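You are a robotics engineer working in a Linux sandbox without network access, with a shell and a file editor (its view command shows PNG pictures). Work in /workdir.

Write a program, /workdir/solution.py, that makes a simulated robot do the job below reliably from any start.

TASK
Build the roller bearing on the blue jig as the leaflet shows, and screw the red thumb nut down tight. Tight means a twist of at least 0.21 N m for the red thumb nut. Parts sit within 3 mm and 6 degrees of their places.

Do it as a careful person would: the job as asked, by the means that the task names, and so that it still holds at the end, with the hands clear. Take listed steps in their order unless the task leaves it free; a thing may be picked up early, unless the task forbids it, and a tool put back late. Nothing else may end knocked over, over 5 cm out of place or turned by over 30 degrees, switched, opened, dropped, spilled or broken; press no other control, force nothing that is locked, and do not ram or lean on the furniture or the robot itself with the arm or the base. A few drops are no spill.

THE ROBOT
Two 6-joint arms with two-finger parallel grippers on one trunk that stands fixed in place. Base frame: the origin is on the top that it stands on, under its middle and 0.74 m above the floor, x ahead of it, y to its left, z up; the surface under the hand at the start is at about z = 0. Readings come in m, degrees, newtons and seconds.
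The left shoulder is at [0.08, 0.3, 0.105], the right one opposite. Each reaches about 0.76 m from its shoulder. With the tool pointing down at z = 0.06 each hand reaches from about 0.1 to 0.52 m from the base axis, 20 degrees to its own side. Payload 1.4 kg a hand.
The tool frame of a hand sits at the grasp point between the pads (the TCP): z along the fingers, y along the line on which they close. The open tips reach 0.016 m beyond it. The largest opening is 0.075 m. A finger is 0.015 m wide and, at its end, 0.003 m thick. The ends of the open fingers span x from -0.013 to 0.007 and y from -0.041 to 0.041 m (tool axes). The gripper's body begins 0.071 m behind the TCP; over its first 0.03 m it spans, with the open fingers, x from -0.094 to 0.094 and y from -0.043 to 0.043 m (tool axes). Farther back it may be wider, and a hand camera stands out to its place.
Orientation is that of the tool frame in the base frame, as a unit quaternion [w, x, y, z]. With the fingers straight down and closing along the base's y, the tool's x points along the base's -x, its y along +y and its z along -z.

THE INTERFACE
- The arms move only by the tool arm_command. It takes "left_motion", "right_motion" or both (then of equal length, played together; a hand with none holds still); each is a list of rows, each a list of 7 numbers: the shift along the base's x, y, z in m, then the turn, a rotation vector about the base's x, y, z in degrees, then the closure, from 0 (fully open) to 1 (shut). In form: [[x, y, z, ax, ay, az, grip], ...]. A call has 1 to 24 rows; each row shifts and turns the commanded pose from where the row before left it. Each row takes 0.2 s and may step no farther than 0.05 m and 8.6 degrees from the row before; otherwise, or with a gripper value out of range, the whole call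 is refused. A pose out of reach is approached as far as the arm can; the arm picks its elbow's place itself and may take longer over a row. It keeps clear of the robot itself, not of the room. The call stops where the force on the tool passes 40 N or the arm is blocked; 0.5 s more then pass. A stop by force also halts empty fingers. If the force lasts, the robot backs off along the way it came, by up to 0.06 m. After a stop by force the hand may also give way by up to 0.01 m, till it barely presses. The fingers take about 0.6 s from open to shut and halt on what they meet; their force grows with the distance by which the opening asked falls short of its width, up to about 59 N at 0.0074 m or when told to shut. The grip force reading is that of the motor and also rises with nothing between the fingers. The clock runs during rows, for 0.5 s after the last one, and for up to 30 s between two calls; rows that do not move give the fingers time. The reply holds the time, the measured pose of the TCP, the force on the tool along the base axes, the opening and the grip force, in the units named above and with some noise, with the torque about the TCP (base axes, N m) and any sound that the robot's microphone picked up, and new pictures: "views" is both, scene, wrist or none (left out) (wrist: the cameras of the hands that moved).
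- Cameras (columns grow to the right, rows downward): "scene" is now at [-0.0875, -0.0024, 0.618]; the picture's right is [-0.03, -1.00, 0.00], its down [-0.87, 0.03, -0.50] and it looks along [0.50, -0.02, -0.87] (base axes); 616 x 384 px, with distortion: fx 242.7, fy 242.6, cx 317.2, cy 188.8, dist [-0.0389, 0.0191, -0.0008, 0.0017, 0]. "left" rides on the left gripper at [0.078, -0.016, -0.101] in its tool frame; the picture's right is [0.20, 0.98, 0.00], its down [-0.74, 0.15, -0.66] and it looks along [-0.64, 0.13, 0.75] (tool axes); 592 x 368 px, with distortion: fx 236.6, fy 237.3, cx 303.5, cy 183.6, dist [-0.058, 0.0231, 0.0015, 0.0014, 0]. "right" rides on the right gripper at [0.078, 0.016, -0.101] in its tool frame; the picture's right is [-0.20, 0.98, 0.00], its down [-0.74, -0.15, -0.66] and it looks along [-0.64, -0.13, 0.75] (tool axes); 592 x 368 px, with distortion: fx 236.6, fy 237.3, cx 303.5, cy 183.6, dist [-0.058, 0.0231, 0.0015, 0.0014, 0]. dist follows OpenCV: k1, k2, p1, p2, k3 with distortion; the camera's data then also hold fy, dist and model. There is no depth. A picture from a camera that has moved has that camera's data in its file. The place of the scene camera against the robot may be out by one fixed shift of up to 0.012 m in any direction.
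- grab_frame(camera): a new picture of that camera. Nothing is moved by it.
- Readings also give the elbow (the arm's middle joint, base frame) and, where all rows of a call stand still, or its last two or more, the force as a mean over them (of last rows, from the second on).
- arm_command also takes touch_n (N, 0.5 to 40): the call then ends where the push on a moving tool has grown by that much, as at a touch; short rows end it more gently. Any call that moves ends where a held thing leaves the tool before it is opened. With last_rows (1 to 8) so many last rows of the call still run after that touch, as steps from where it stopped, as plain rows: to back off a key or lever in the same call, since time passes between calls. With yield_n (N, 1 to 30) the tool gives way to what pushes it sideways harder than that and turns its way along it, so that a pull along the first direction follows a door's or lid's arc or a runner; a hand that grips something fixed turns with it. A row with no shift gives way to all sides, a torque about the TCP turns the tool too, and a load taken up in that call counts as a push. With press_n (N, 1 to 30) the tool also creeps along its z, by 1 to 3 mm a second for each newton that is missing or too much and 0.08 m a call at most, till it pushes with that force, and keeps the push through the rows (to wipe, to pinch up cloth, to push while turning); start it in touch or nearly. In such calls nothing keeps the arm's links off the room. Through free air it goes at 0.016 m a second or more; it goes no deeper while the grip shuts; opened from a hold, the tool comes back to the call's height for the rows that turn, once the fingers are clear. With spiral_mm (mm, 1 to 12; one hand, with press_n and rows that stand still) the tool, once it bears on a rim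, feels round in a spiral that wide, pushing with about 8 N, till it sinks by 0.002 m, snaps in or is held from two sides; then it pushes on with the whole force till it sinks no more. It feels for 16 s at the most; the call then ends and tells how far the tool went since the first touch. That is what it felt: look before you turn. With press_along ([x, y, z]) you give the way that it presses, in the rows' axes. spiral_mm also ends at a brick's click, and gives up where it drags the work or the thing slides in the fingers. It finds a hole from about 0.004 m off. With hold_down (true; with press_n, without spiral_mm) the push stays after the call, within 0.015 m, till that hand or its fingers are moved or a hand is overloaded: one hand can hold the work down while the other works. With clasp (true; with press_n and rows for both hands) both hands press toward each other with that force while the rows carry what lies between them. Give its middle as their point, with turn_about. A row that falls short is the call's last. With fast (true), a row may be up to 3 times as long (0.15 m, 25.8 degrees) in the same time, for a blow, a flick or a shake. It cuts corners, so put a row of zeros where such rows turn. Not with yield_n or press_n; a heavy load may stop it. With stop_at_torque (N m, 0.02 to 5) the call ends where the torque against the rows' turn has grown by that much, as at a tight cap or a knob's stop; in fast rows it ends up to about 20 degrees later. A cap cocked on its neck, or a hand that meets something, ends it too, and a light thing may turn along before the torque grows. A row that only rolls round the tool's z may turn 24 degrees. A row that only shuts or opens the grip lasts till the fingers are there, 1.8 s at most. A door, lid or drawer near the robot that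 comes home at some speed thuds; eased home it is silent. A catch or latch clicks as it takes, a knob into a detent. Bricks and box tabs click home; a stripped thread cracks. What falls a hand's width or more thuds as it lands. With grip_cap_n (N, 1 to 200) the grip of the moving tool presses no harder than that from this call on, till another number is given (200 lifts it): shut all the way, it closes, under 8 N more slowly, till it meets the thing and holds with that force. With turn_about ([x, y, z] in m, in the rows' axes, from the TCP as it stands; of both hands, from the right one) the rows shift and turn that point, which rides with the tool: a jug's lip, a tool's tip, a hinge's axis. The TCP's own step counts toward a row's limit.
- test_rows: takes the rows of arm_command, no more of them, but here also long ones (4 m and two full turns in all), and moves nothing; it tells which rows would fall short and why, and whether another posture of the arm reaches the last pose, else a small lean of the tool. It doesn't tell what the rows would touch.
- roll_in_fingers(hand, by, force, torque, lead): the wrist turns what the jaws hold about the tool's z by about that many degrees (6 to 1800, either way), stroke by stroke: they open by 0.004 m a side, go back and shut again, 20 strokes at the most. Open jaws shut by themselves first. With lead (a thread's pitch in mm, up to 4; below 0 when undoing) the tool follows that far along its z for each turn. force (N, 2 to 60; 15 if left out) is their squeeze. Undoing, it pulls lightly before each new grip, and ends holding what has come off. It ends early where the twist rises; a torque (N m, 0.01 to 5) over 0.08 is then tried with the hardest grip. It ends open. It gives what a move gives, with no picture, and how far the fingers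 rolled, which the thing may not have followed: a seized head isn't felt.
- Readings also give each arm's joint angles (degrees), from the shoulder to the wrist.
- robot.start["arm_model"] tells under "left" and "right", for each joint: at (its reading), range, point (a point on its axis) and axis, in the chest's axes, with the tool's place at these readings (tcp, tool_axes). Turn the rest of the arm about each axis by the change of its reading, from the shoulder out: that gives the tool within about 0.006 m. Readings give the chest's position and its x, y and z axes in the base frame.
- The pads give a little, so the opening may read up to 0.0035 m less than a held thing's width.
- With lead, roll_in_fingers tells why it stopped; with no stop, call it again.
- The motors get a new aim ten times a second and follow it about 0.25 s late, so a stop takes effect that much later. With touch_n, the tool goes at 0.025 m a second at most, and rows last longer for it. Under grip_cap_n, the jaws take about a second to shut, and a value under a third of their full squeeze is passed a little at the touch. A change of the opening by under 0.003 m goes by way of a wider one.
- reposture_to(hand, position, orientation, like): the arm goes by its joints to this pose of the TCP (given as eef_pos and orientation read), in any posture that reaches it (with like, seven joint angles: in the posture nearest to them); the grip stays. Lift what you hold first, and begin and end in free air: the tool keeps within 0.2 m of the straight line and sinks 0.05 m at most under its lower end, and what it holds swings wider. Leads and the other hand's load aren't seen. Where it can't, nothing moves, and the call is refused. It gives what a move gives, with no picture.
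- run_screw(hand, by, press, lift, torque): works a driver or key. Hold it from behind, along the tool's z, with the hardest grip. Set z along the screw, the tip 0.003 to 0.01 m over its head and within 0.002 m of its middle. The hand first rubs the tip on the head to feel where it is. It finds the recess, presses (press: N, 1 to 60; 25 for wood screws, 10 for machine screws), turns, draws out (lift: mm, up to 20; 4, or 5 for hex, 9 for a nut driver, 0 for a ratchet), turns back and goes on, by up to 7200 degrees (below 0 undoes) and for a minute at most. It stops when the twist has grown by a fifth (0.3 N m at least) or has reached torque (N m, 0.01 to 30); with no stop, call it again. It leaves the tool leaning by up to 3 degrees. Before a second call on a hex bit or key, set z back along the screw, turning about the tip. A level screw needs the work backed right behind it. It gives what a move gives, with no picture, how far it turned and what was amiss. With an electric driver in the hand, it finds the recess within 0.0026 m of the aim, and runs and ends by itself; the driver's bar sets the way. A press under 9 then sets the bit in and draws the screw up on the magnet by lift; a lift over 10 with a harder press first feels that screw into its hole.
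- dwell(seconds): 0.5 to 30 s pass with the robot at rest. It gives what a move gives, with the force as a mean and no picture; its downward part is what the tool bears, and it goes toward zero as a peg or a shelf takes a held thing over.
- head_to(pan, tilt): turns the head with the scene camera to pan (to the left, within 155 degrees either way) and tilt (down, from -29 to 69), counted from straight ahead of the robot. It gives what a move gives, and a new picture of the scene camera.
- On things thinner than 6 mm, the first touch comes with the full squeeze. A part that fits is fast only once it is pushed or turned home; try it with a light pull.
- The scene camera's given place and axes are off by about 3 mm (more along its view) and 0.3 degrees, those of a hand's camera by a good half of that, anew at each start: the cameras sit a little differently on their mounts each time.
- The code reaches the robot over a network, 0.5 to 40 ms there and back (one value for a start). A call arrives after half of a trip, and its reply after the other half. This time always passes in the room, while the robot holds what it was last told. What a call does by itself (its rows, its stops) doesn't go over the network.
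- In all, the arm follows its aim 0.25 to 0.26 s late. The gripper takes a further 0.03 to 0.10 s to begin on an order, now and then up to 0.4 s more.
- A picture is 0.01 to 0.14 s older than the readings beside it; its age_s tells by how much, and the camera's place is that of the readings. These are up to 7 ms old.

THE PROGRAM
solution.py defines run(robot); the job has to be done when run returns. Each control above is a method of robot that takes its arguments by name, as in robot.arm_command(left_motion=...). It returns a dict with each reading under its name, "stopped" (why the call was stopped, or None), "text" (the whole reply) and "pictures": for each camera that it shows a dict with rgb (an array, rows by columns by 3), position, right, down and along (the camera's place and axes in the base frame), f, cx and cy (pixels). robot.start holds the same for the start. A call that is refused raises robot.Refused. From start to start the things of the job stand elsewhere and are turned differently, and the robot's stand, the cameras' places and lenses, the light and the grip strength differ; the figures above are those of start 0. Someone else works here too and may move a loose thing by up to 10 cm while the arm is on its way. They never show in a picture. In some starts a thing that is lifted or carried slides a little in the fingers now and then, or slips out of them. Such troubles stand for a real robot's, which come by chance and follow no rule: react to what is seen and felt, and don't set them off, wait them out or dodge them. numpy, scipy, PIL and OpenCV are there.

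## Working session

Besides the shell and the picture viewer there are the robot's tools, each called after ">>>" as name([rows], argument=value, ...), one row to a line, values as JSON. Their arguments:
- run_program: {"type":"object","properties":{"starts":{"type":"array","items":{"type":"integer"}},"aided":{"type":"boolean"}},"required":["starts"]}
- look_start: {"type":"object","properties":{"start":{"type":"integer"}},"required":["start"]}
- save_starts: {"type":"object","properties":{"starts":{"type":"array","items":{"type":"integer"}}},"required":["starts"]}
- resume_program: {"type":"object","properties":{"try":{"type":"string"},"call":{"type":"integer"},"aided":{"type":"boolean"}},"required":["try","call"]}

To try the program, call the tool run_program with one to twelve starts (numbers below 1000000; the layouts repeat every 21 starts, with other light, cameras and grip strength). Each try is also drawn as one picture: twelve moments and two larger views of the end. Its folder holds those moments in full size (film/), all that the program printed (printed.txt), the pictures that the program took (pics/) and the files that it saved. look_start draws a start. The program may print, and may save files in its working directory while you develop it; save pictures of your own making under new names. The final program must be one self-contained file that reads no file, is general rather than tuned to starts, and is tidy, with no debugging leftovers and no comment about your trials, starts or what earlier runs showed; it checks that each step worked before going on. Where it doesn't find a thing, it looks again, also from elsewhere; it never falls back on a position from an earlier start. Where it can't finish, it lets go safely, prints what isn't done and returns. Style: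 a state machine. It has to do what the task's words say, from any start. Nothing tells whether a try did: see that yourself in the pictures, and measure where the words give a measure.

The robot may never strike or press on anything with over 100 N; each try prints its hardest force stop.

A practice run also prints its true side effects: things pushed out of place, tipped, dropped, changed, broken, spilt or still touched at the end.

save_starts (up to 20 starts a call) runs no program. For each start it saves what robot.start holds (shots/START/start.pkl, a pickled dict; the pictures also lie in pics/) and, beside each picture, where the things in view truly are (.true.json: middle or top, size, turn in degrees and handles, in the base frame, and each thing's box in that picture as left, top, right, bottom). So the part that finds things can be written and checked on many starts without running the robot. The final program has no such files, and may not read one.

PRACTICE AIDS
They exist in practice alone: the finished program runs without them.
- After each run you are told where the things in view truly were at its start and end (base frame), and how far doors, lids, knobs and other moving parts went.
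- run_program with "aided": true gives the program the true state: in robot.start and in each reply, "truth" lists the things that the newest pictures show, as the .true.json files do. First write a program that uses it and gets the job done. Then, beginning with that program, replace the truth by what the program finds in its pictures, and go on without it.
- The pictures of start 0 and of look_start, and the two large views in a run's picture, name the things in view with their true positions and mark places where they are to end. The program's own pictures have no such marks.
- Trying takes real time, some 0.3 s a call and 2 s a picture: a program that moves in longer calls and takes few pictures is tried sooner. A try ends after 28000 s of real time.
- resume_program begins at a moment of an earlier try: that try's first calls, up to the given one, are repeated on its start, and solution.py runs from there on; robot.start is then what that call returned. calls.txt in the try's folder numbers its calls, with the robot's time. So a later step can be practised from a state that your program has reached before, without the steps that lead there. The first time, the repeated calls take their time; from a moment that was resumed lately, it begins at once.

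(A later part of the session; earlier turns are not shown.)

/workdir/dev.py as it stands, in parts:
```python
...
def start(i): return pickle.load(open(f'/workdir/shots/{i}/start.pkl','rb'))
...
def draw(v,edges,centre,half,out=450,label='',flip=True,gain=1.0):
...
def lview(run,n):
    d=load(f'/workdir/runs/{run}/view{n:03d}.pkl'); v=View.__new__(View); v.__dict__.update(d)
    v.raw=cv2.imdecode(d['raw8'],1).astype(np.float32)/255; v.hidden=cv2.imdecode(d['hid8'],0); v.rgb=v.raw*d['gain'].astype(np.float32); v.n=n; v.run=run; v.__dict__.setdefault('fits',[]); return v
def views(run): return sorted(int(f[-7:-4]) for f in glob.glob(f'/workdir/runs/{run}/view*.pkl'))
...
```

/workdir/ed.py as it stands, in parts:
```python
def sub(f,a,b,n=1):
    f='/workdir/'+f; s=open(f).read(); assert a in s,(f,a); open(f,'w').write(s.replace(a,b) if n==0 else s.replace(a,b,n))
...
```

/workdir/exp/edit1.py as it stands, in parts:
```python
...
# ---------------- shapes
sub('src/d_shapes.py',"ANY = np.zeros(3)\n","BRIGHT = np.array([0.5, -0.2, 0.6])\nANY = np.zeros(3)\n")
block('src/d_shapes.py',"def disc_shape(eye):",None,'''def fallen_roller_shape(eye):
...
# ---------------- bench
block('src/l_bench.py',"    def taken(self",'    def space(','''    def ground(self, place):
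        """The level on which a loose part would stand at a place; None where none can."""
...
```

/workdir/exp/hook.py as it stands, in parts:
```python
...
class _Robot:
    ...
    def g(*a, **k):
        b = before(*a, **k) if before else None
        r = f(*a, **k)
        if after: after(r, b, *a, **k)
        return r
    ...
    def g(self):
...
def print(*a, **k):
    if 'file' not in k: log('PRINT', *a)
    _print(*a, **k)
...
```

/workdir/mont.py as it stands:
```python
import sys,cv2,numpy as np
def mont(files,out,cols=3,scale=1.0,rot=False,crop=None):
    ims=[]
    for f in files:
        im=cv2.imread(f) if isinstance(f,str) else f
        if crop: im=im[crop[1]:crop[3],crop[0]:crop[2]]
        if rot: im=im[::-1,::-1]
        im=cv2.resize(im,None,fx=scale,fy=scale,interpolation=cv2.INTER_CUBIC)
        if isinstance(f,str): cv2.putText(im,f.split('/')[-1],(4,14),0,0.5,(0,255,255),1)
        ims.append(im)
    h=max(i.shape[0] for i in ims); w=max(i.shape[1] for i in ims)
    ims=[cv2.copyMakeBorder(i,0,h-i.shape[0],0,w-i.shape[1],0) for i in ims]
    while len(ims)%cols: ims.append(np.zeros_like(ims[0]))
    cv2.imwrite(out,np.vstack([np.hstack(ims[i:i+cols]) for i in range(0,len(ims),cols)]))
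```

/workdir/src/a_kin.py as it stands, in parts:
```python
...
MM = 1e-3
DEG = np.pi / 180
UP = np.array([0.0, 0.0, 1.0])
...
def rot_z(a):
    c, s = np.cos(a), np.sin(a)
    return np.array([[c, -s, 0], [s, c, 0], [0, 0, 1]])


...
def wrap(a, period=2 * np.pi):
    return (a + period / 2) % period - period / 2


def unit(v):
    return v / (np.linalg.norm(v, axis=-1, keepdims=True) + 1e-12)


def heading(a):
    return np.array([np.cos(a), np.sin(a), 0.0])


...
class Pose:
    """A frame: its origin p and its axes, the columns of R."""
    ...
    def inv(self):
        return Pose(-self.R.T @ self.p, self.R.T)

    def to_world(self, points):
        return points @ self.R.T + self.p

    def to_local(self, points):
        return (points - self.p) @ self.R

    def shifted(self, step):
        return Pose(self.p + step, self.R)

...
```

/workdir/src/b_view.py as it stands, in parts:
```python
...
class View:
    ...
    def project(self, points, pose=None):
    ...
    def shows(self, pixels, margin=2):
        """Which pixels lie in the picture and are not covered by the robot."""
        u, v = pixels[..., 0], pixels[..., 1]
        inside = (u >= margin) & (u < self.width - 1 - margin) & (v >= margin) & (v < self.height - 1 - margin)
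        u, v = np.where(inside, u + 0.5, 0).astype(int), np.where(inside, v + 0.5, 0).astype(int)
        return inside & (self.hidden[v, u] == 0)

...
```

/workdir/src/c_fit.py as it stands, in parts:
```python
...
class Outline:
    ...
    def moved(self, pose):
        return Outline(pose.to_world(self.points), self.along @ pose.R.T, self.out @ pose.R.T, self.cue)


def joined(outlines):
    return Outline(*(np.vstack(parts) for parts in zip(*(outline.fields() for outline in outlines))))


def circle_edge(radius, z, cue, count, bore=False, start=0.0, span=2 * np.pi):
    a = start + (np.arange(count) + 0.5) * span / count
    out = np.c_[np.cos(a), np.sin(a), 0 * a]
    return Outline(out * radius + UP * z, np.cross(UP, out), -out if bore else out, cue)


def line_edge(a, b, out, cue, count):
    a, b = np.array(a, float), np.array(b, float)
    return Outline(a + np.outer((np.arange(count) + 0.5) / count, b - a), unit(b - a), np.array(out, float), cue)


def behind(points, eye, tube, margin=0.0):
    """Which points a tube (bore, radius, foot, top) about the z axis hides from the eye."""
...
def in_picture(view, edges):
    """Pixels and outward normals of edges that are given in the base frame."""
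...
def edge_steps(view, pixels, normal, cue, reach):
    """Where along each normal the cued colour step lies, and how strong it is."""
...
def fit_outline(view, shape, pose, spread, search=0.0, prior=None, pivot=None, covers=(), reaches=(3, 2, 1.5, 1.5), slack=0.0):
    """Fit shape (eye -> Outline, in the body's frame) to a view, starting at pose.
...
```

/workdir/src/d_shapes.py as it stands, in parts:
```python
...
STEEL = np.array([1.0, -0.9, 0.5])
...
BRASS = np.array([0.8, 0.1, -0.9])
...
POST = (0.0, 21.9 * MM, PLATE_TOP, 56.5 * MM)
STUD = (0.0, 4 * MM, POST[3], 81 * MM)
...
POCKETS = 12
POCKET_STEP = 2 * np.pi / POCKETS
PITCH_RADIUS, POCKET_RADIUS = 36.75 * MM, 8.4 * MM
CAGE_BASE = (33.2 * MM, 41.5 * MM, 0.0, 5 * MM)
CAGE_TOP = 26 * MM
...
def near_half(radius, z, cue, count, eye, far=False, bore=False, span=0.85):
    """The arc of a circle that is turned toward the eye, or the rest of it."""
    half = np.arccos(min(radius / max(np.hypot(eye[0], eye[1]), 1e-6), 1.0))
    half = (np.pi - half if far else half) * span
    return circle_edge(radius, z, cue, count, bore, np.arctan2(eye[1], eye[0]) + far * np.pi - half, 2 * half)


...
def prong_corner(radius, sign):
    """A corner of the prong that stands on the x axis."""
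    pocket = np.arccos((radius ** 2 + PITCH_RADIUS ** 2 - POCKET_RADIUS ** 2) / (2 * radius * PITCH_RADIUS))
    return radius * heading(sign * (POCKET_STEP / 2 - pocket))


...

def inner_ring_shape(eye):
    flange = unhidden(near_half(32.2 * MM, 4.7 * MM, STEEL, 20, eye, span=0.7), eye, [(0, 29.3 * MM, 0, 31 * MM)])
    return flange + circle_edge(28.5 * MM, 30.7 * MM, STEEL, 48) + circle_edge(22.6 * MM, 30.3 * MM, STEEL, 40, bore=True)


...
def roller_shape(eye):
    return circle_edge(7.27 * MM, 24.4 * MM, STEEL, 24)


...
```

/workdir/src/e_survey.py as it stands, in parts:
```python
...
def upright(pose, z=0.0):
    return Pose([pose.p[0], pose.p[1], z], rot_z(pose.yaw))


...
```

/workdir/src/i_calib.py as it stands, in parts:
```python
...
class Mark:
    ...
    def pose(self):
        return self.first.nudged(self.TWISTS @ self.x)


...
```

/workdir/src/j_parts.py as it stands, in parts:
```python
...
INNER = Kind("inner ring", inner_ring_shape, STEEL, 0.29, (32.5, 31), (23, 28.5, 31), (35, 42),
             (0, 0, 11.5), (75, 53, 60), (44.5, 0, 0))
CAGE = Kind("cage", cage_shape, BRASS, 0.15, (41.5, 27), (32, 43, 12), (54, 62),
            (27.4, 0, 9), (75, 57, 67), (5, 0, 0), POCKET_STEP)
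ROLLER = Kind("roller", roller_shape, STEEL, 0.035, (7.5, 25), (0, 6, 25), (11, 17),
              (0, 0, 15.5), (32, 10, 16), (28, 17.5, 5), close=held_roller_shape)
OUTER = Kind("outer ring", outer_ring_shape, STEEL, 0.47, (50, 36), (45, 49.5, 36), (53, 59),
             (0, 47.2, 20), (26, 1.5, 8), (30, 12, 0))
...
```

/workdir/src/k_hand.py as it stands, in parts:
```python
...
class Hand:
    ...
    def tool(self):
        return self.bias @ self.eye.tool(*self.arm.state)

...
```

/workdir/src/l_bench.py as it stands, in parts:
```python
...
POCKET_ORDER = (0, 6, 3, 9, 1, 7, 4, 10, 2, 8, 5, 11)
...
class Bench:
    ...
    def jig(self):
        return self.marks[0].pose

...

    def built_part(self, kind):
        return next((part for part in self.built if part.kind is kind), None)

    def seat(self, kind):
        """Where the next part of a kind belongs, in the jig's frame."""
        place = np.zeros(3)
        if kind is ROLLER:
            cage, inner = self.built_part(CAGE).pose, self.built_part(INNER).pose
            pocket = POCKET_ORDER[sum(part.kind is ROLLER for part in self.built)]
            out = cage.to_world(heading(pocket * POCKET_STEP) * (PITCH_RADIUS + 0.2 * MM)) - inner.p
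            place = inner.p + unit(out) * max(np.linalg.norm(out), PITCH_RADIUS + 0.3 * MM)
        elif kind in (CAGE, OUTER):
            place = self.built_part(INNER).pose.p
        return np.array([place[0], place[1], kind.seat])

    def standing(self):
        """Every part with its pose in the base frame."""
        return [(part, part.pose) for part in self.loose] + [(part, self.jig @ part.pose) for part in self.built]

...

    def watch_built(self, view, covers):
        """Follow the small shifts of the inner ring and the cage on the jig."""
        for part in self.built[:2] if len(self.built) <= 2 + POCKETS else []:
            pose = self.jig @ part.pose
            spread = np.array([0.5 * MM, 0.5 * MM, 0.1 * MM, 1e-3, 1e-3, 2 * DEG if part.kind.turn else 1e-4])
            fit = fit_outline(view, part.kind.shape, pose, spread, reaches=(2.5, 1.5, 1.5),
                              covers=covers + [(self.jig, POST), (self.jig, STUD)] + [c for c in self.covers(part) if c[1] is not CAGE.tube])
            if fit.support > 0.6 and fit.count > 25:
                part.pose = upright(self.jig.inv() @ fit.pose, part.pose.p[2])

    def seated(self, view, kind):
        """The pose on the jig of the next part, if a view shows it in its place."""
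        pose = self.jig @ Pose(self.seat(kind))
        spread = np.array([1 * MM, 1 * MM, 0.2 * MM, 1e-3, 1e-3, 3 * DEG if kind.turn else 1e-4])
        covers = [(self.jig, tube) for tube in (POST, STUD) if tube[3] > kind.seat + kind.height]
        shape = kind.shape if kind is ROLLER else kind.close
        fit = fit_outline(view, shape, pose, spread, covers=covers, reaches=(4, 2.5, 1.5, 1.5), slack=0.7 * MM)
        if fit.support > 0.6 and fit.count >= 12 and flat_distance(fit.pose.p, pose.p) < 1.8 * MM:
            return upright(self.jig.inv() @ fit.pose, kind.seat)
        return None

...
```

```bash
cd /workdir; ls runs; cat > exp/q4.py <<'E'
from dev import *
_VC={}
def V(run):
    if run not in _VC: _VC[run]=[lview(run,n) for n in views(run)]
    return _VC[run]
def tops_shape(eye):
    bore, radius, _, floor = CAGE_BASE
    edges=[near_half(radius, 0.0, BRASS, 40, eye)]
    top=UP*CAGE_TOP
    for k in range(POCKETS):
        frame = Pose(R=rot_z((k + 0.5) * POCKET_STEP))
        c = frame.to_world(np.array([prong_corner(r, s) for r in (bore, radius) for s in (-1, 1)]))
        edges.append(line_edge(c[2] + top, c[3] + top, frame.R[:, 0], BRASS, 3))
        edges.append(line_edge(c[0] + top, c[1] + top, -frame.R[:, 0], BRASS, 1))
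        pocket=Pose(heading(k*POCKET_STEP)*PITCH_RADIUS,rot_z(k*POCKET_STEP))
        for s in (1,-1):
            edges.append(circle_edge(POCKET_RADIUS,CAGE_TOP,BRASS,5,True,s*np.pi/2-0.48,0.96).moved(pocket))
    return joined(edges)
def evaluate(run,make,spread=(1,1,0.1,3),start=(0,0,0),quiet=False):
    rows=[]
    for v in V(run):
        if len(v.built)<2 or v.phase not in('line_up','inspect','press'): continue
        tc=[t for t in v.truth or [] if 'cage' in t['name']]
        if not tc: continue
        jy=JY.get(run,v.jig.yaw); ty=wrap(tc[0]['yaw']*DEG-v.jig.yaw,POCKET_STEP)
        cage=v.jig@Pose([start[0]*MM,start[1]*MM,12*MM],rot_z(ty+start[2]*DEG))
        rollers=[v.jig@p for k,p in v.built if k is ROLLER]
        covers=[(v.jig,POST),(v.jig,STUD),(v.jig@v.built[0][1],INNER.tube)]+([(v.tool@v.held,v.kind.tube)] if v.held else [])
        if v.phase!='line_up':
            n=len(rollers)
            if n<12: covers.append((v.jig@Pose(heading(POCKET_ORDER[n]*POCKET_STEP)*37*MM+UP*17*MM),ROLLER.tube))
        shape,cov=make(len(rollers),rollers)
        sp=np.array([spread[0]*MM,spread[1]*MM,spread[2]*MM,1e-3,1e-3,spread[3]*DEG])
        f=fit_outline(v,shape,cage,sp,covers=covers+cov,reaches=(2.5,1.5,1.5))
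        p=v.jig.inv()@f.pose
        sig=np.sqrt(np.diag(np.linalg.inv(f.information[np.ix_([0,1,5],[0,1,5])]+np.diag([1e4,1e4,10]))))/[MM,MM,DEG] if f.information is not None else np.ones(3)*9
        rows.append((v.n,len(rollers),p.p[0]*1e3,p.p[1]*1e3,wrap(p.yaw-ty,POCKET_STEP)/DEG,f.support,f.count,sig[2],ty/DEG,v.phase=='line_up'))
    return np.array(rows)
JY={}
A=lambda n,r:(cage_shape,[(p,ROLLER.tube) for p in r])
B=lambda n,r:(tops_shape,[(p,ROLLER.tube) for p in r])
def C(n,r):
    seats=[Pose(heading(k*POCKET_STEP)*37*MM+UP*5*MM) for k in POCKET_ORDER[:n]]
    def shape(eye):
        e=tops_shape(eye)
        for s in seats: e=e[~behind(s.to_local(e.points),s.to_local(eye),ROLLER.tube,0.3*MM)]
        return joined([e]+[circle_edge(7.27*MM,24.4*MM,STEEL,12).moved(s) for s in seats])
    return shape,[]
E
python3 - <<'E'
exec(open('/workdir/exp/q4.py').read())
np.set_printoptions(precision=2,suppress=True,linewidth=220)
for run in ('027_start105','027_start109'):
    a,b,c=(evaluate(run,m) for m in (A,B,C))
    print(run)
    for x,y,z in zip(a,b,c): print(int(x[0]),int(x[1]),'L' if x[9] else 'i','%.1f'%x[8],' | '.join('%5.2f %5.2f %5.2f  %.2f %3d %.2f'%tuple(r[2:8]) for r in (x,y,z)))
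E
```

```text
002_start1
004_start0
005_start0
006_start0
007_start1
007_start13
007_start2
007_start4
007_start8
007_start9
008_start1
009_start1
010_start1
011_start1
011_start9
012_start1
013_start1
013_start9
014_start9
015_start1
016_start1
017_start1
018_start1
019_start1
020_start1
021_start1
022_start1
023_start1
024_start1
025_start1
026_start1
027_start105
027_start109
027_start105
43 0 L 0.2 -0.47  0.74  0.02  0.96  99 0.13 | -0.20  0.79  0.69  0.60  64 0.09 | -0.20  0.79  0.69  0.60  64 0.09
47 0 L 0.2 -0.35  0.84  0.03  0.97 108 0.13 | -0.10  0.75  0.64  0.60  63 0.09 | -0.10  0.75  0.64  0.60  63 0.09
57 0 i 0.2 -0.40  0.94  0.05  0.98 125 0.14 | -0.27  0.92  0.77  0.57  58 0.11 | -0.27  0.92  0.77  0.57  58 0.11
58 0 i 0.2 -0.29  0.70 -0.09  0.92 175 0.14 | -0.25  0.69  0.97  0.62  90 0.13 | -0.25  0.69  0.97  0.62  90 0.13
66 1 L 0.2 -0.43  0.58  0.26  0.93 133 0.16 | -0.47  0.51 -0.80  0.62  90 0.15 | -0.49  0.50 -0.52  0.61  97 0.15
72 1 i 0.2 -0.41  0.62  0.15  0.94 126 0.18 | -0.55  0.60  0.10  0.62  93 0.20 | -0.53  0.59 -0.15  0.63 104 0.17
73 1 i 0.2 -0.01  0.31  0.03  0.89  75 0.35 | -0.01  0.29 -0.33  0.69  79 0.20 |  0.01  0.29 -0.11  0.72  88 0.19
83 2 L 0.2 -0.37  1.19  0.14  0.86 102 0.15 | -0.40  1.23 -0.50  0.64  78 0.12 | -0.47  1.31 -0.04  0.60  87 0.12
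92 2 i 0.2 -0.45  1.07  0.10  0.98  83 0.14 | -0.41  1.04 -0.49  0.54  46 0.12 | -0.51  1.22  0.34  0.58  66 0.12
97 3 L 0.2 -0.36  0.66  0.07  0.93  89 0.13 | -0.34  0.48  0.90  0.64  65 0.11 | -0.33  0.48  0.71  0.64  90 0.10
100 3 L 0.2 -0.33  0.69  0.14  0.93  84 0.12 | -0.29  0.50  1.08  0.64  67 0.11 | -0.34  0.41  0.63  0.60  87 0.10
104 3 i 1.2 -0.10  0.63 -0.44  0.99  81 0.15 | -0.04  0.53  0.32  0.60  59 0.14 | -0.08  0.28 -0.36  0.63  87 0.12
112 4 L 1.2 -0.14  0.92 -0.57  0.96  67 0.12 |  0.11  0.87 -0.07  0.57  41 0.11 |  0.13  0.91 -0.30  0.57  66 0.10
120 4 i 1.2 -0.18  0.91 -0.61  0.98  79 0.15 | -0.01  0.88 -0.01  0.57  42 0.12 | -0.00  0.92 -0.34  0.64  75 0.11
124 5 L 1.2 -0.19  0.25 -0.34  0.91  75 0.19 | -0.23  0.23  0.52  0.65  62 0.15 | -0.28  0.17 -0.53  0.64 107 0.12
129 5 i 0.2 -0.23  0.74  0.46  0.93  83 0.20 | -0.23  0.63 -0.98  0.68  71 0.17 | -0.29  0.57 -0.01  0.63 111 0.13
134 6 L 0.2 -0.32  0.38 -0.64  0.92  48 0.31 | -0.31  0.39 -0.20  0.78  47 0.24 | -0.30  0.33  0.29  0.73  83 0.17
140 6 i 0.2 -0.20  0.21 -0.23  0.98  42 0.30 | -0.02  0.48  0.22  0.73  38 0.26 | -0.19  0.37  0.50  0.69  81 0.17
153 7 L 0.5 -0.33  0.83 -0.03  0.98  43 0.12 | -0.38  0.77 -1.22  0.50  26 0.13 | -0.13  0.45 -0.15  0.68  85 0.08
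159 7 L 0.4 -0.44  0.77  0.04  1.00  44 0.12 | -0.31  0.72 -1.01  0.58  30 0.11 | -0.20  0.43 -0.05  0.66  78 0.08
161 7 L 0.4 -0.35  0.84 -0.15  0.98  44 0.12 | -0.30  0.54 -0.58  0.51  25 0.12 | -0.21  0.45 -0.10  0.68  82 0.08
169 7 L 0.4 -0.40  0.81  0.01  0.98  45 0.12 | -0.32  0.80 -1.32  0.60  30 0.11 | -0.21  0.50 -0.10  0.66  78 0.08
179 7 i 0.4 -0.43  0.86 -0.06  0.98  49 0.14 | -0.30  0.59 -0.73  0.50  27 0.15 | -0.22  0.60 -0.00  0.72  87 0.09
184 8 L 0.4 -0.43  0.00  6.99  0.97  34 0.79 | -0.44  0.11 -1.75  0.83  39 0.19 | -0.31  0.19  0.70  0.79  84 0.15
187 8 i 0.4 -0.39  0.39 -0.53  0.97  28 0.23 | -0.30  0.49 -1.79  0.71  34 0.24 | -0.42  0.29  0.01  0.68  92 0.16
195 9 L 0.5  0.15  2.17  0.42  0.95  36 0.23 |  0.11  1.78 -1.46  0.65  26 0.24 | -0.10  1.66  0.88  0.64  68 0.17
200 9 L 0.5  0.13  1.65  4.10  0.76  26 0.53 |  0.17  1.48 -2.52  0.68  27 0.31 | -0.01  1.68  0.38  0.64  78 0.18
204 9 L 0.5  0.42  1.85  4.59  0.83  30 0.48 |  0.17  1.80 -4.24  0.67  26 0.41 | -0.04  1.77  0.68  0.60  74 0.18
208 9 L 0.5  0.47  1.86  4.46  0.86  31 0.50 |  0.08  1.86 -1.31  0.67  26 0.30 | -0.18  1.80  0.73  0.60  74 0.18
214 9 L 0.5  0.41  1.73  5.34  0.80  28 0.52 | -0.08  1.92 -4.93  0.71  24 0.47 | -0.02  1.72  0.59  0.60  73 0.19
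224 9 L 0.5 -0.16  2.04 -1.58  0.90  27 0.63 |  0.08  1.73  1.01  0.72  23 0.36 |  0.76  1.68 -0.07  0.55  56 0.19
231 9 L 0.5  0.25  1.58 -0.47  0.88  30 0.61 |  0.26  1.45  0.66  0.75  27 0.22 |  0.67  1.43  0.01  0.56  62 0.18
235 9 L 0.5  0.23  1.67 -0.14  0.82  27 0.38 |  0.22  1.54  0.96  0.82  31 0.21 |  0.58  1.63  0.08  0.57  65 0.19
239 9 L 0.5 -0.17  1.94 -1.79  0.85  28 0.59 | -0.11  1.57  1.21  0.66  27 0.22 |  0.51  1.44  0.25  0.62  71 0.18
247 9 L 0.5  0.61  1.49 -0.49  0.84  27 0.54 |  0.65  1.42  0.52  0.78  28 0.22 |  0.84  1.35  0.14  0.62  72 0.19
257 9 i 0.5  0.17  1.45 -2.35  0.89  24 0.64 |  0.24  1.13  1.27  0.82  23 0.32 |  0.94  1.29  0.13  0.60  65 0.18
258 9 i 0.5 -0.24  1.06  0.19  0.94  29 0.38 | -0.21  1.11  0.33  0.80  40 0.20 | -0.08  1.00  0.04  0.71 110 0.14
290 9 L -0.5  0.62  1.79  5.06  0.68  25 0.53 |  0.28  1.81 -0.02  0.49  18 0.36 |  0.20  1.83  0.38  0.55  69 0.18
298 9 L -0.5  0.71  1.83  4.76  0.59  22 0.52 |  0.11  1.85  1.79  0.44  16 0.53 |  0.14  1.74  0.51  0.54  68 0.18
306 9 L -0.5 -0.01  2.24  0.58  0.83  30 0.26 | -0.46  1.61  0.73  0.65  36 0.15 | -0.13  1.80 -0.66  0.68  88 0.14
309 9 L -0.5  0.06  2.00  0.32  0.67  20 0.24 | -0.29  1.71  0.81  0.63  34 0.17 | -0.12  1.68 -0.50  0.61  79 0.14
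315 9 L -0.5  0.01  2.31  0.67  0.78  28 0.28 | -0.39  1.58  0.80  0.68  36 0.16 | -0.16  1.83 -0.58  0.62  80 0.14
318 9 L -0.5 -0.22  1.99  0.41  0.81  29 0.26 | -0.40  1.70  0.94  0.59  32 0.17 | -0.30  1.67 -0.33  0.57  75 0.15
330 9 L -0.5 -0.03  2.14 -2.01  0.56  24 0.58 | -0.58  1.56  0.91  0.54  27 0.20 | -0.07  1.93 -0.31  0.54  66 0.19
335 9 i 0.5 -0.02  0.58 -0.04  0.76  26 0.38 | -0.13  0.80  0.48  0.63  24 0.27 |  0.38  1.28 -0.68  0.67  97 0.15
336 9 i 0.5  0.12  0.74 -0.79  0.82  28 0.32 |  0.07  0.69 -0.11  0.77  36 0.18 |  0.26  0.78 -0.96  0.68 106 0.13
344 10 L 0.5  0.08  1.07 -1.52  0.88  21 0.25 |  0.17  1.11 -1.34  0.63  22 0.11 |  0.09  1.10 -0.99  0.57  85 0.10
353 10 L 0.5  0.15  1.01 -1.46  0.89  24 0.25 |  0.17  1.01 -1.52  0.61  20 0.12 |  0.06  1.13 -1.06  0.60  90 0.09
363 10 L 0.5  0.09  0.98 -1.46  0.92  23 0.26 |  0.15  1.15 -1.07  0.64  23 0.11 |  0.08  1.15 -1.09  0.61  91 0.09
373 10 L 0.5  0.13  1.04 -1.15  0.96  24 0.28 |  0.18  1.23 -1.19  0.66  21 0.10 | -0.00  1.21 -1.04  0.62  94 0.09
380 10 L 0.5  0.16  1.06 -1.07  0.96  24 0.27 |  0.14  1.10 -1.28  0.76  25 0.10 | -0.03  1.14 -1.12  0.62  93 0.09
405 10 L 0.5  0.17  0.99 -0.96  0.92  22 0.29 |  0.23  1.15 -1.34  0.68  17 0.12 |  0.11  1.19 -1.16  0.63  97 0.09
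409 10 i 0.5 -0.01  0.74 -0.47  0.89  25 0.35 | -0.09  0.83 -0.70  0.68  21 0.15 | -0.08  0.91 -0.78  0.63 105 0.11
027_start109
59 0 L 0.2 -0.27  1.18 -0.12  0.96  88 0.10 | -0.05  1.14  0.56  0.61  58 0.08 | -0.05  1.14  0.56  0.61  58 0.08
63 0 L 0.2 -0.18  1.18 -0.05  0.98  96 0.10 |  0.01  1.16  0.61  0.61  60 0.08 |  0.01  1.16  0.61  0.61  60 0.08
65 0 i 0.2 -0.29  1.19 -0.03  0.96 100 0.12 |  0.03  1.21 -0.74  0.60  61 0.10 |  0.03  1.21 -0.74  0.60  61 0.10
70 1 L 0.2 -0.24  1.16 -0.01  0.96 106 0.16 | -0.27  1.10 -0.76  0.68  88 0.10 | -0.30  1.10 -0.75  0.71 101 0.10
73 1 L 0.1 -0.25  1.09 -0.09  0.92  90 0.15 | -0.49  1.03  0.41  0.69  79 0.10 | -0.30  1.04 -0.64  0.69  88 0.09
78 1 i 0.1 -0.27  1.05 -0.20  0.92  98 0.17 | -0.48  0.97  0.31  0.66  81 0.11 | -0.45  0.86 -0.23  0.69  90 0.12
82 2 L 0.1  0.91  0.21 -0.61  0.88  56 0.22 |  0.99  0.54 -0.54  0.71  62 0.13 |  0.91  0.42 -0.29  0.72  74 0.13
86 2 i -0.9  1.08  0.40  0.10  0.91  71 0.31 |  1.21  0.54 -0.17  0.72  72 0.14 |  1.05  0.27  0.25  0.74  90 0.14
91 3 L -0.9  0.12  1.19  0.45  1.00  65 0.11 |  0.26  0.82 -0.48  0.64  47 0.09 |  0.32  0.62  0.09  0.70  71 0.08
94 3 L -0.8  0.13  1.14  0.22  0.95  78 0.12 |  0.24  0.85 -0.48  0.61  50 0.08 |  0.28  0.60  0.05  0.63  67 0.08
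104 3 i 0.2  0.29  1.12 -0.53  0.99  80 0.13 |  0.47  0.70 -1.16  0.64  49 0.11 |  0.41  0.61 -0.68  0.64  69 0.10
110 4 L 0.2  0.23  1.06 -0.60  0.97  62 0.13 |  0.37  1.09  0.24  0.60  43 0.09 |  0.62  0.87 -0.37  0.62  71 0.09
113 4 L 0.2  0.36  1.10 -0.74  0.95  79 0.14 |  0.41  1.10  0.25  0.61  51 0.10 |  0.60  0.95 -0.61  0.62  77 0.10
118 4 i 0.2  0.20  1.11 -0.53  0.99  72 0.15 |  0.52  1.27 -1.11  0.56  40 0.13 |  0.60  1.08 -0.62  0.66  77 0.10
122 5 L 0.1  0.15  1.19 -0.46  0.99  83 0.15 | -0.28  0.81 -0.39  0.63  38 0.10 | -0.10  0.76 -0.33  0.74  87 0.08
125 5 i 0.1  0.09  1.07 -0.38  0.94  65 0.17 | -0.07  0.70 -0.04  0.60  41 0.12 | -0.06  0.62 -0.39  0.74  93 0.09
131 6 L 0.1 -0.16 -0.90  0.25  0.73  27 0.51 | -0.03 -0.49 -0.63  0.69  40 0.14 |  0.28 -0.26 -0.29  0.73  84 0.14
134 6 L 0.1 -0.21 -0.93  0.64  0.68  26 0.31 | -0.16 -0.47 -0.66  0.65  37 0.15 |  0.07 -0.41 -0.27  0.76  87 0.14
137 6 L 0.1  0.05 -0.82 -0.63  0.70  26 0.31 | -0.15 -0.46 -0.67  0.71  41 0.14 |  0.21 -0.35 -0.34  0.69  79 0.13
145 6 i 0.2 -0.25 -0.08 -0.31  0.82  33 0.33 | -0.11  0.09 -1.23  0.72  44 0.16 |  0.05 -0.06 -0.58  0.77 102 0.14
146 6 i 0.2 -0.01  0.35 -0.08  0.80  43 0.34 | -0.05  0.47 -1.34  0.67  45 0.17 |  0.01  0.44 -0.84  0.78 107 0.14
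149 6 i 1.2 -1.64 -0.17  0.87  0.81  42 0.33 | -1.31 -0.05 -0.32  0.82  55 0.16 | -1.09 -0.08 -0.24  0.77 103 0.15
156 6 L 1.2 -0.60 -1.19 -1.21  0.83  35 0.22 | -0.40 -0.65  0.31  0.69  51 0.19 | -0.21 -0.44  0.23  0.72  94 0.15
165 6 L 1.2 -0.50 -1.06 -0.78  0.81  35 0.20 | -0.43 -0.67  0.21  0.64  49 0.19 | -0.21 -0.38  0.08  0.75  98 0.14
174 6 L 1.2 -0.58 -0.98 -1.02  0.89  40 0.22 | -0.66 -0.80  0.40  0.70  54 0.16 | -0.48 -0.52  0.20  0.72  98 0.15
181 6 i 1.2 -0.36 -0.53 -1.39  0.94  34 0.23 | -0.28 -0.18 -1.11  0.75  50 0.17 | -0.19 -0.14 -0.76  0.81  97 0.16
182 6 i 1.2 -0.83  0.02 -0.36  0.78  42 0.30 | -0.80  0.22 -1.17  0.75  50 0.15 | -0.62  0.18 -0.82  0.77 102 0.13
185 6 i 1.2 -0.86  0.18 -0.39  0.85  46 0.33 | -0.90  0.31 -0.40  0.86  59 0.17 | -0.70  0.28 -0.55  0.83 111 0.14
195 6 L 1.2 -0.16 -1.21 -0.65  0.88  36 0.37 |  0.01 -0.69 -0.18  0.71  51 0.19 |  0.12 -0.49 -0.53  0.70  85 0.16
204 6 L 1.2 -0.26 -0.79 -1.42  0.89  39 0.22 | -0.14 -0.45  0.31  0.72  54 0.18 | -0.03 -0.32 -0.42  0.76 102 0.15
208 6 L -0.8  0.12 -0.91 -0.87  0.77  33 0.27 |  0.22 -0.33  0.60  0.82  55 0.19 |  0.42 -0.12  0.45  0.76  89 0.14
213 6 i -0.8  0.31 -0.27  0.53  0.92  33 0.38 |  0.21 -0.13  0.01  0.85  55 0.18 |  0.37 -0.11  0.30  0.83 100 0.14
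222 7 L -0.8 -0.06  1.26  0.14  1.00  39 0.11 |  0.41  0.83  0.02  0.54  22 0.10 |  0.33  0.84  0.24  0.68  78 0.08
225 7 i -0.8 -0.11  1.08  0.32  0.96  48 0.13 |  0.19  0.73 -0.07  0.57  27 0.12 |  0.24  0.90  0.22  0.74  94 0.09
264 8 L -0.9 -0.06  1.16  0.10  0.97  31 0.13 |  0.11  1.19 -0.68  0.68  30 0.10 |  0.39  1.25  0.30  0.67  89 0.08
268 8 i 0.1 -0.21  1.30 -0.43  1.00  36 0.16 | -0.09  1.23 -1.28  0.67  30 0.13 |  0.10  1.34 -0.26  0.78 107 0.09
272 9 L 0.1 -0.18  0.95 -0.06  0.97  35 0.16 | -0.25  0.81  0.42  0.67  24 0.11 | -0.02  0.40 -0.25  0.70  94 0.08
276 9 i 0.1 -0.30  1.06  0.03  1.00  39 0.17 | -0.19  0.97  0.72  0.68  23 0.12 | -0.15  0.67 -0.27  0.78 105 0.08
```

```bash
cd /workdir; python3 - <<'E'
exec(open('/workdir/exp/q4.py').read())
# residuals by feature class, relative to the fit of variant A in good views
res={}
for run in ('027_start105','027_start109'):
    for v in V(run):
        if len(v.built)<2 or v.phase not in('line_up','inspect'): continue
        F=[f for f in v.fits if f[1]=='cage_shape']
        if not F or len(v.built)>8: continue
        cage=F[-1][3]
        covers=[(v.jig,POST),(v.jig,STUD),(v.jig@v.built[0][1],INNER.tube)]+([(v.tool@v.held,v.kind.tube)] if v.held else [])
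        n=len(v.built)-2+(v.phase=='inspect')
        seats=[cage@Pose(heading(k*POCKET_STEP)*37*MM+UP*5*MM) for k in POCKET_ORDER[:n]]
        eye=cage.to_local(v.pose.p); top=UP*CAGE_TOP; cls={}
        cls['base']=[near_half(41.5*MM, 0.0, BRASS, 40, eye)]
        for k in range(POCKETS):
            frame = Pose(R=rot_z((k + 0.5) * POCKET_STEP))
            c = frame.to_world(np.array([prong_corner(r, s) for r in CAGE_BASE[:2] for s in (-1, 1)]))
            cls.setdefault('outer',[]).append(line_edge(c[2] + top, c[3] + top, frame.R[:, 0], BRASS, 2))
            cls.setdefault('inner',[]).append(line_edge(c[0] + top, c[1] + top, -frame.R[:, 0], BRASS, 1))
            pocket=Pose(heading(k*POCKET_STEP)*PITCH_RADIUS,rot_z(k*POCKET_STEP))
            for s in (1,-1):
                for j,a in enumerate((-0.3,0,0.3)):
                    cls.setdefault('side%d'%j,[]).append(circle_edge(POCKET_RADIUS,CAGE_TOP,BRASS,1,True,s*(np.pi/2+a)-0.05,0.1).moved(pocket))
        cls['roll']=[circle_edge(7.27*MM,24.4*MM,STEEL,12).moved(cage.inv()@s) for s in seats]
        for name,E in cls.items():
            if not E: continue
            e=joined(E).moved(cage)
            for fr,tube in covers+([(s,ROLLER.tube) for s in seats] if name!='roll' else []): e=e[~behind(fr.to_local(e.points),fr.to_local(v.pose.p),tube,0.7*MM)]
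            if len(e)==0: continue
            px,nn=in_picture(v,e); ok=v.shows(px); e,px,nn=e[ok],px[ok],nn[ok]
            if len(e)==0: continue
            off,st=edge_steps(v,px,nn,e.cue,2.5)
            sc=((v.project(e.points+1e-3*e.out)-px)*nn).sum(1)
            facing=(unit((v.pose.p-e.points)*[1,1,0])*e.out).sum(1)
            res.setdefault(name,[]).append(np.c_[off/sc,st,facing])
for name,R in res.items():
    R=np.vstack(R)
    for lo,hi in ((-1,-0.4),(-0.4,0.4),(0.4,1.01)):
        r=R[(R[:,2]>=lo)&(R[:,2]<hi)]
        if len(r)>5: g=r[r[:,1]>0.04]; print(name,(lo,hi),len(r),'strong %.2f'%(len(g)/len(r)),'off mm',np.percentile(g[:,0],[15,50,85]).round(2),'str %.2f'%np.median(r[:,1]))
v=lview('027_start105',57); c=v.jig.p+[0.02,0.025,0.035]
cv2.imwrite('v/a.png',np.hstack([draw(v,[],c,0.02,600),draw(lview('027_start109',86),[],lview('027_start109',86).jig.p+[-0.02,-0.02,0.035],0.025,600)]))
E
```

```text
outer (-1, -0.4) 443 strong 1.00 off mm [-0.18  0.04  0.2 ] str 0.31
outer (-0.4, 0.4) 164 strong 1.00 off mm [-0.17  0.01  0.49] str 0.25
outer (0.4, 1.01) 121 strong 0.96 off mm [-0.12  0.46  1.02] str 0.18
inner (-1, -0.4) 31 strong 1.00 off mm [-0.38 -0.27 -0.16] str 0.15
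inner (-0.4, 0.4) 35 strong 1.00 off mm [-0.68 -0.35 -0.11] str 0.13
side0 (-1, -0.4) 215 strong 0.95 off mm [-0.39  0.49  0.71] str 0.14
side0 (-0.4, 0.4) 221 strong 0.99 off mm [0.23 0.63 0.89] str 0.24
side0 (0.4, 1.01) 262 strong 0.94 off mm [0.3  0.64 1.11] str 0.12
side1 (-1, -0.4) 254 strong 0.94 off mm [0.19 0.62 0.84] str 0.12
side1 (-0.4, 0.4) 190 strong 0.97 off mm [0.33 0.63 0.89] str 0.22
side1 (0.4, 1.01) 243 strong 0.93 off mm [0.14 0.39 0.8 ] str 0.10
side2 (-1, -0.4) 211 strong 0.92 off mm [0.35 0.7  0.93] str 0.10
side2 (-0.4, 0.4) 58 strong 0.81 off mm [0.07 0.66 0.96] str 0.13
side2 (0.4, 1.01) 171 strong 0.85 off mm [0.26 0.47 0.95] str 0.08
roll (-1, -0.4) 482 strong 0.97 off mm [-0.35  0.16  0.57] str 0.24
roll (-0.4, 0.4) 262 strong 0.95 off mm [-0.53  0.03  0.57] str 0.21
roll (0.4, 1.01) 298 strong 0.98 off mm [-0.79 -0.    0.86] str 0.20
base (-0.4, 0.4) 212 strong 0.94 off mm [-0.31  0.    0.29] str 0.18
base (0.4, 1.01) 561 strong 1.00 off mm [-0.3   0.02  0.6 ] str 0.12
```

View /workdir/v/a.png

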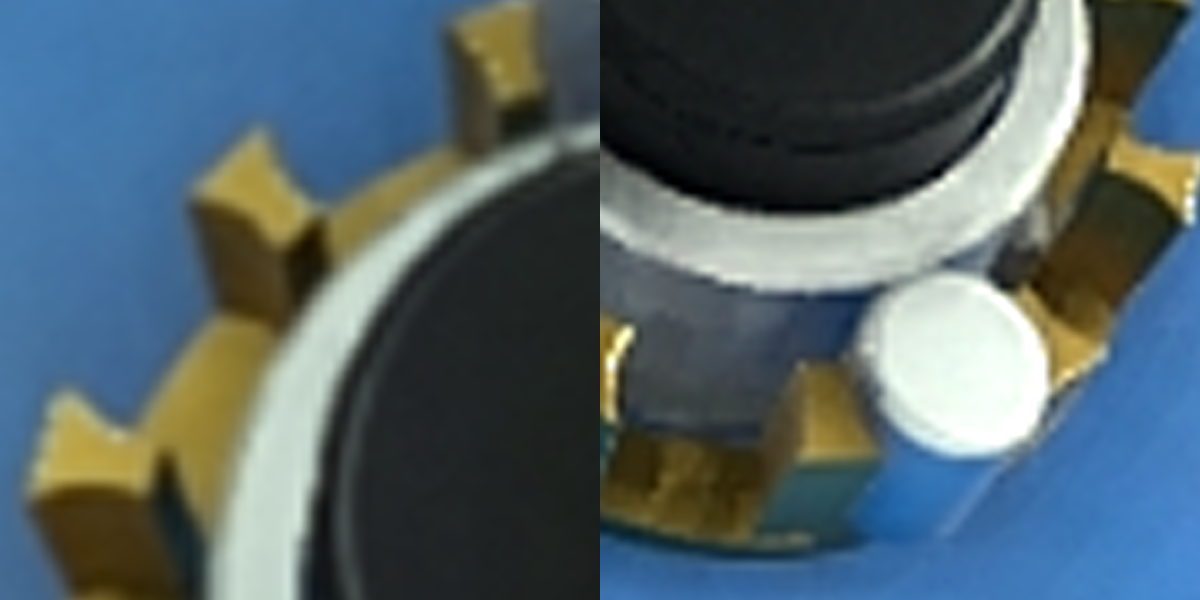

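```bash
cd /workdir; cat >> exp/q4.py <<'E'
POCKET_RADIUS=7.8*MM
def tops_shape(eye):
    bore, radius, _, floor = CAGE_BASE
    edges=[near_half(radius, 0.0, BRASS, 40, eye)]
    top=UP*CAGE_TOP
    for k in range(POCKETS):
        prong=rot_z((k + 0.5) * POCKET_STEP)
        edges.append(circle_edge(radius,CAGE_TOP,BRASS,3,False,(k+0.5)*POCKET_STEP-0.08,0.16))
        pocket=Pose(heading(k*POCKET_STEP)*PITCH_RADIUS,rot_z(k*POCKET_STEP))
        for s in (1,-1):
            edges.append(circle_edge(POCKET_RADIUS,CAGE_TOP,BRASS,4,True,s*np.pi/2-0.45,0.9).moved(pocket))
    return joined(edges)
E
python3 - <<'E'
exec(open('/workdir/exp/q4.py').read())
np.set_printoptions(precision=2,suppress=True,linewidth=220)
for run in ('027_start105','027_start109','013_start1','013_start9'):
    a,b,c=(evaluate(run,m) for m in (A,B,C))
    if not len(a): continue
    print(run)
    for nm,r in (('A',a),('B',b),('C',c),('C+2,2,2',evaluate(run,C,start=(1.2,-1.2,2))),('C-',evaluate(run,C,start=(-1.2,1.2,-2)))):
        print(nm,'yaw err pct',np.percentile(r[:,4],[0,10,50,90,100]),'x',np.percentile(r[:,2],[0,10,50,90,100]),'y',np.percentile(r[:,3],[0,10,50,90,100]),'sup',np.percentile(r[:,5],[0,10,50]),'n',np.percentile(r[:,6],[0,50]))
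E
```

```text
027_start105
A yaw err pct [-2.35 -1.46 -0.03  4.39  6.99] x [-0.47 -0.43 -0.14  0.38  0.71] y [0.   0.43 0.98 2.   2.31] sup [0.56 0.77 0.92] n [20. 30.]
B yaw err pct [-1.64 -1.09 -0.28  0.18  0.95] x [-0.45 -0.35 -0.16  0.33  0.58] y [0.04 0.5  0.99 1.81 1.96] sup [0.51 0.69 0.87] n [17. 34.]
C yaw err pct [-1.04 -0.88 -0.18  0.35  0.75] x [-0.46 -0.37 -0.16  0.48  0.83] y [0.16 0.44 0.95 1.74 1.86] sup [0.57 0.62 0.78] n [57. 82.]
C+2,2,2 yaw err pct [-0.88 -0.49  0.11  1.27  4.  ] x [-0.46 -0.32 -0.04  0.58  0.93] y [-0.63  0.28  0.6   1.3   1.6 ] sup [0.25 0.3  0.77] n [25. 80.]
C- yaw err pct [-1.08 -0.92 -0.19  0.27  0.57] x [-0.5  -0.41 -0.19  0.3   0.81] y [0.19 0.47 0.96 1.8  1.89] sup [0.58 0.61 0.77] n [55. 82.]
027_start109
A yaw err pct [-1.42 -0.92 -0.25  0.36  0.87] x [-1.64 -0.58 -0.17  0.3   1.08] y [-1.21 -0.95  1.    1.19  1.3 ] sup [0.68 0.77 0.93] n [26.  42.5]
B yaw err pct [-0.72 -0.65 -0.25  0.22  0.37] x [-1.15 -0.41  0.06  0.4   0.86] y [-0.56 -0.41  0.87  1.14  1.33] sup [0.72 0.76 0.95] n [29.  55.5]
C yaw err pct [-0.73 -0.61 -0.24  0.23  0.55] x [-1.01 -0.38  0.05  0.46  0.9 ] y [-0.39 -0.3   0.83  1.12  1.22] sup [0.72 0.79 0.92] n [75. 89.]
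C+2,2,2 yaw err pct [-0.76 -0.61 -0.21  0.26  0.59] x [-1.   -0.37  0.07  0.46  0.92] y [-0.4  -0.32  0.71  1.1   1.21] sup [0.72 0.76 0.91] n [73.  90.5]
C- yaw err pct [-0.73 -0.63 -0.24  0.23  0.43] x [-1.04 -0.39  0.05  0.4   0.85] y [-0.34 -0.28  0.84  1.12  1.23] sup [0.73 0.78 0.92] n [77.  89.5]
013_start1
A yaw err pct [-1.16 -0.36  0.12  0.7   0.7 ] x [-1.21 -1.05 -0.82 -0.36 -0.2 ] y [0.15 0.18 0.43 1.02 1.19] sup [0.88 0.92 0.95] n [14. 72.]
B yaw err pct [-0.82 -0.55  0.12  0.51  0.74] x [-1.3  -1.03 -0.72 -0.43 -0.12] y [0.14 0.26 0.47 1.   1.28] sup [0.78 0.84 0.93] n [25. 59.]
C yaw err pct [-1.   -0.79  0.12  0.53  0.66] x [-1.07 -1.03 -0.69 -0.33 -0.08] y [-0.06  0.21  0.44  1.    1.2 ] sup [0.75 0.76 0.83] n [74. 97.]
C+2,2,2 yaw err pct [-0.67 -0.65  0.14  0.62  0.71] x [-1.04 -1.01 -0.66 -0.13 -0.03] y [-0.12  0.21  0.41  0.95  1.16] sup [0.62 0.65 0.84] n [74. 93.]
C- yaw err pct [-1.01 -0.81  0.07  0.53  0.69] x [-1.1  -1.04 -0.73 -0.35 -0.09] y [-0.02  0.21  0.44  1.03  1.23] sup [0.73 0.77 0.82] n [73. 97.]
013_start9
A yaw err pct [-0.01  0.02  0.07  0.33  0.41] x [-0.71 -0.69 -0.57  0.28  0.81] y [0.06 0.3  0.96 1.2  1.3 ] sup [0.87 0.9  0.96] n [65. 85.]
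B yaw err pct [-0.06  0.01  0.14  0.25  0.26] x [-0.56 -0.55 -0.53  0.09  0.35] y [0.27 0.38 0.89 1.26 1.43] sup [0.9  0.9  0.93] n [61. 90.]
C yaw err pct [-0.1  -0.02  0.13  0.26  0.27] x [-0.55 -0.54 -0.51  0.09  0.36] y [0.29 0.38 0.89 1.23 1.37] sup [0.85 0.86 0.92] n [88. 98.]
C+2,2,2 yaw err pct [-0.08  0.02  0.2   0.3   0.32] x [-0.58 -0.55 -0.46  0.13  0.41] y [0.25 0.31 0.9  1.17 1.28] sup [0.76 0.79 0.86] n [87. 95.]
C- yaw err pct [-0.1  -0.03  0.09  0.26  0.27] x [-0.56 -0.55 -0.53  0.08  0.33] y [0.3  0.38 0.89 1.24 1.39] sup [0.86 0.86 0.91] n [89. 96.]
```

```bash
cd /workdir; cat ed.py; python3 - <<'E'
from ed import *
sub('src/d_shapes.py','''def inner_ring_shape(eye):''','''def filled_cage_shape(pockets, eye):
    """The cage on the jig, by its foot, the tops of its prongs and those of the rollers in these pockets."""
    places = [Pose(heading(k * POCKET_STEP) * PITCH_RADIUS, rot_z(k * POCKET_STEP)) for k in range(POCKETS)]
    top = joined([circle_edge(7.8 * MM, CAGE_TOP, BRASS, 4, True, s * np.pi / 2 - 0.45, 0.9) for s in (1, -1)])
    edges = joined([near_half(CAGE_BASE[1], 0.0, BRASS, 40, eye)] + [top.moved(place) for place in places]
                   + [circle_edge(CAGE_BASE[1], CAGE_TOP, BRASS, 3, False, (k + 0.5) * POCKET_STEP - 0.08, 0.16) for k in range(POCKETS)])
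    rollers = [places[k].shifted(places[k].R[:, 0] * 0.25 * MM + UP * CAGE_BASE[3]) for k in pockets]
    for roller in rollers:
        edges = edges[~behind(roller.to_local(edges.points), roller.to_local(eye), (0.0, 7.5 * MM, 0.0, 25 * MM), 0.3 * MM)]
    return joined([edges] + [roller_shape(eye)[::2].moved(roller) for roller in rollers])


def inner_ring_shape(eye):''')
s=open('src/l_bench.py').read()
a=s.index('    def watch_built'); b=s.index('    def seated')
s=s[:a]+'''    def watch_built(self, view, covers):
        """Follow the small shifts on the jig of what the next part has to fit: the inner ring, then the cage."""
        if 0 < len(self.built) <= 2 + POCKETS:
            part = self.built[:2][-1]
            shape = partial(filled_cage_shape, POCKET_ORDER[:len(self.built) - 2]) if part.kind is CAGE else part.kind.shape
            covers = covers + [(self.jig, POST), (self.jig, STUD)] + [(self.jig @ self.built[0].pose, INNER.tube)] * (part.kind is CAGE)
            spread = np.array([1 * MM, 1 * MM, 0.1 * MM, 1e-3, 1e-3, 2 * DEG if part.kind.turn else 1e-4])
            fit = fit_outline(view, shape, self.jig @ part.pose, spread, covers=covers, reaches=(4, 2.5, 1.5, 1.5))
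            if fit.support > 0.5 and fit.count > 25:
                part.pose = upright(self.jig.inv() @ fit.pose, part.pose.p[2])

'''+s[b:]
a=s.index('        place = np.zeros(3)\n'); b=s.index('    def standing')
s=s[:a]+'''        place = self.built[:2][-1].pose.p if kind in (CAGE, OUTER) else np.zeros(3)
        if kind is ROLLER:
            place = self.built[1].pose.to_world(heading(POCKET_ORDER[len(self.built) - 2] * POCKET_STEP) * (PITCH_RADIUS + 0.5 * MM))
        return np.array([place[0], place[1], kind.seat])

'''+s[b:]
a=s.index('    def built_part'); b=s.index('    def seat(')
s=s[:a]+s[b:]
open('src/l_bench.py','w').write(s)
E
grep -n "built_part" src/*.py; sed -n 1,30p src/a_kin.py; grep -n "nm = " exp/hook.py
```

```text
def sub(f,a,b,n=1):
    f='/workdir/'+f; s=open(f).read(); assert a in s,(f,a); open(f,'w').write(s.replace(a,b) if n==0 else s.replace(a,b,n))
def block(f,a,b,new):
    """replace from the start of a up to (not including) the next b; b=None: to the end"""
    f='/workdir/'+f; s=open(f).read(); i=s.index(a); j=len(s) if b is None else s.index(b,i+len(a)); open(f,'w').write(s[:i]+new+s[j:])
"""Build the roller bearing on the blue jig and screw the red thumb nut tight.

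The head camera finds the parts; the hand cameras measure each of them, the
part in the fingers and the jig from close by.  The job is a state machine
(class Job).  Lengths are in m and angles in radians unless a name says else.
"""
from dataclasses import dataclass

import cv2
import numpy as np
from scipy import ndimage
from scipy.spatial.transform import Rotation

MM = 1e-3
DEG = np.pi / 180
UP = np.array([0.0, 0.0, 1.0])

# --------------------------------------------------------------------------
# Poses and kinematics
# --------------------------------------------------------------------------


def rot_x(a):
    c, s = np.cos(a), np.sin(a)
    return np.array([[1, 0, 0], [0, c, -s], [0, s, c]])


def rot_y(a):
    c, s = np.cos(a), np.sin(a)
    return np.array([[c, 0, s], [0, 1, 0], [-s, 0, c]])
47:    d = pose.twist_to(r.pose); nm = getattr(shape, '__name__', '?')
```

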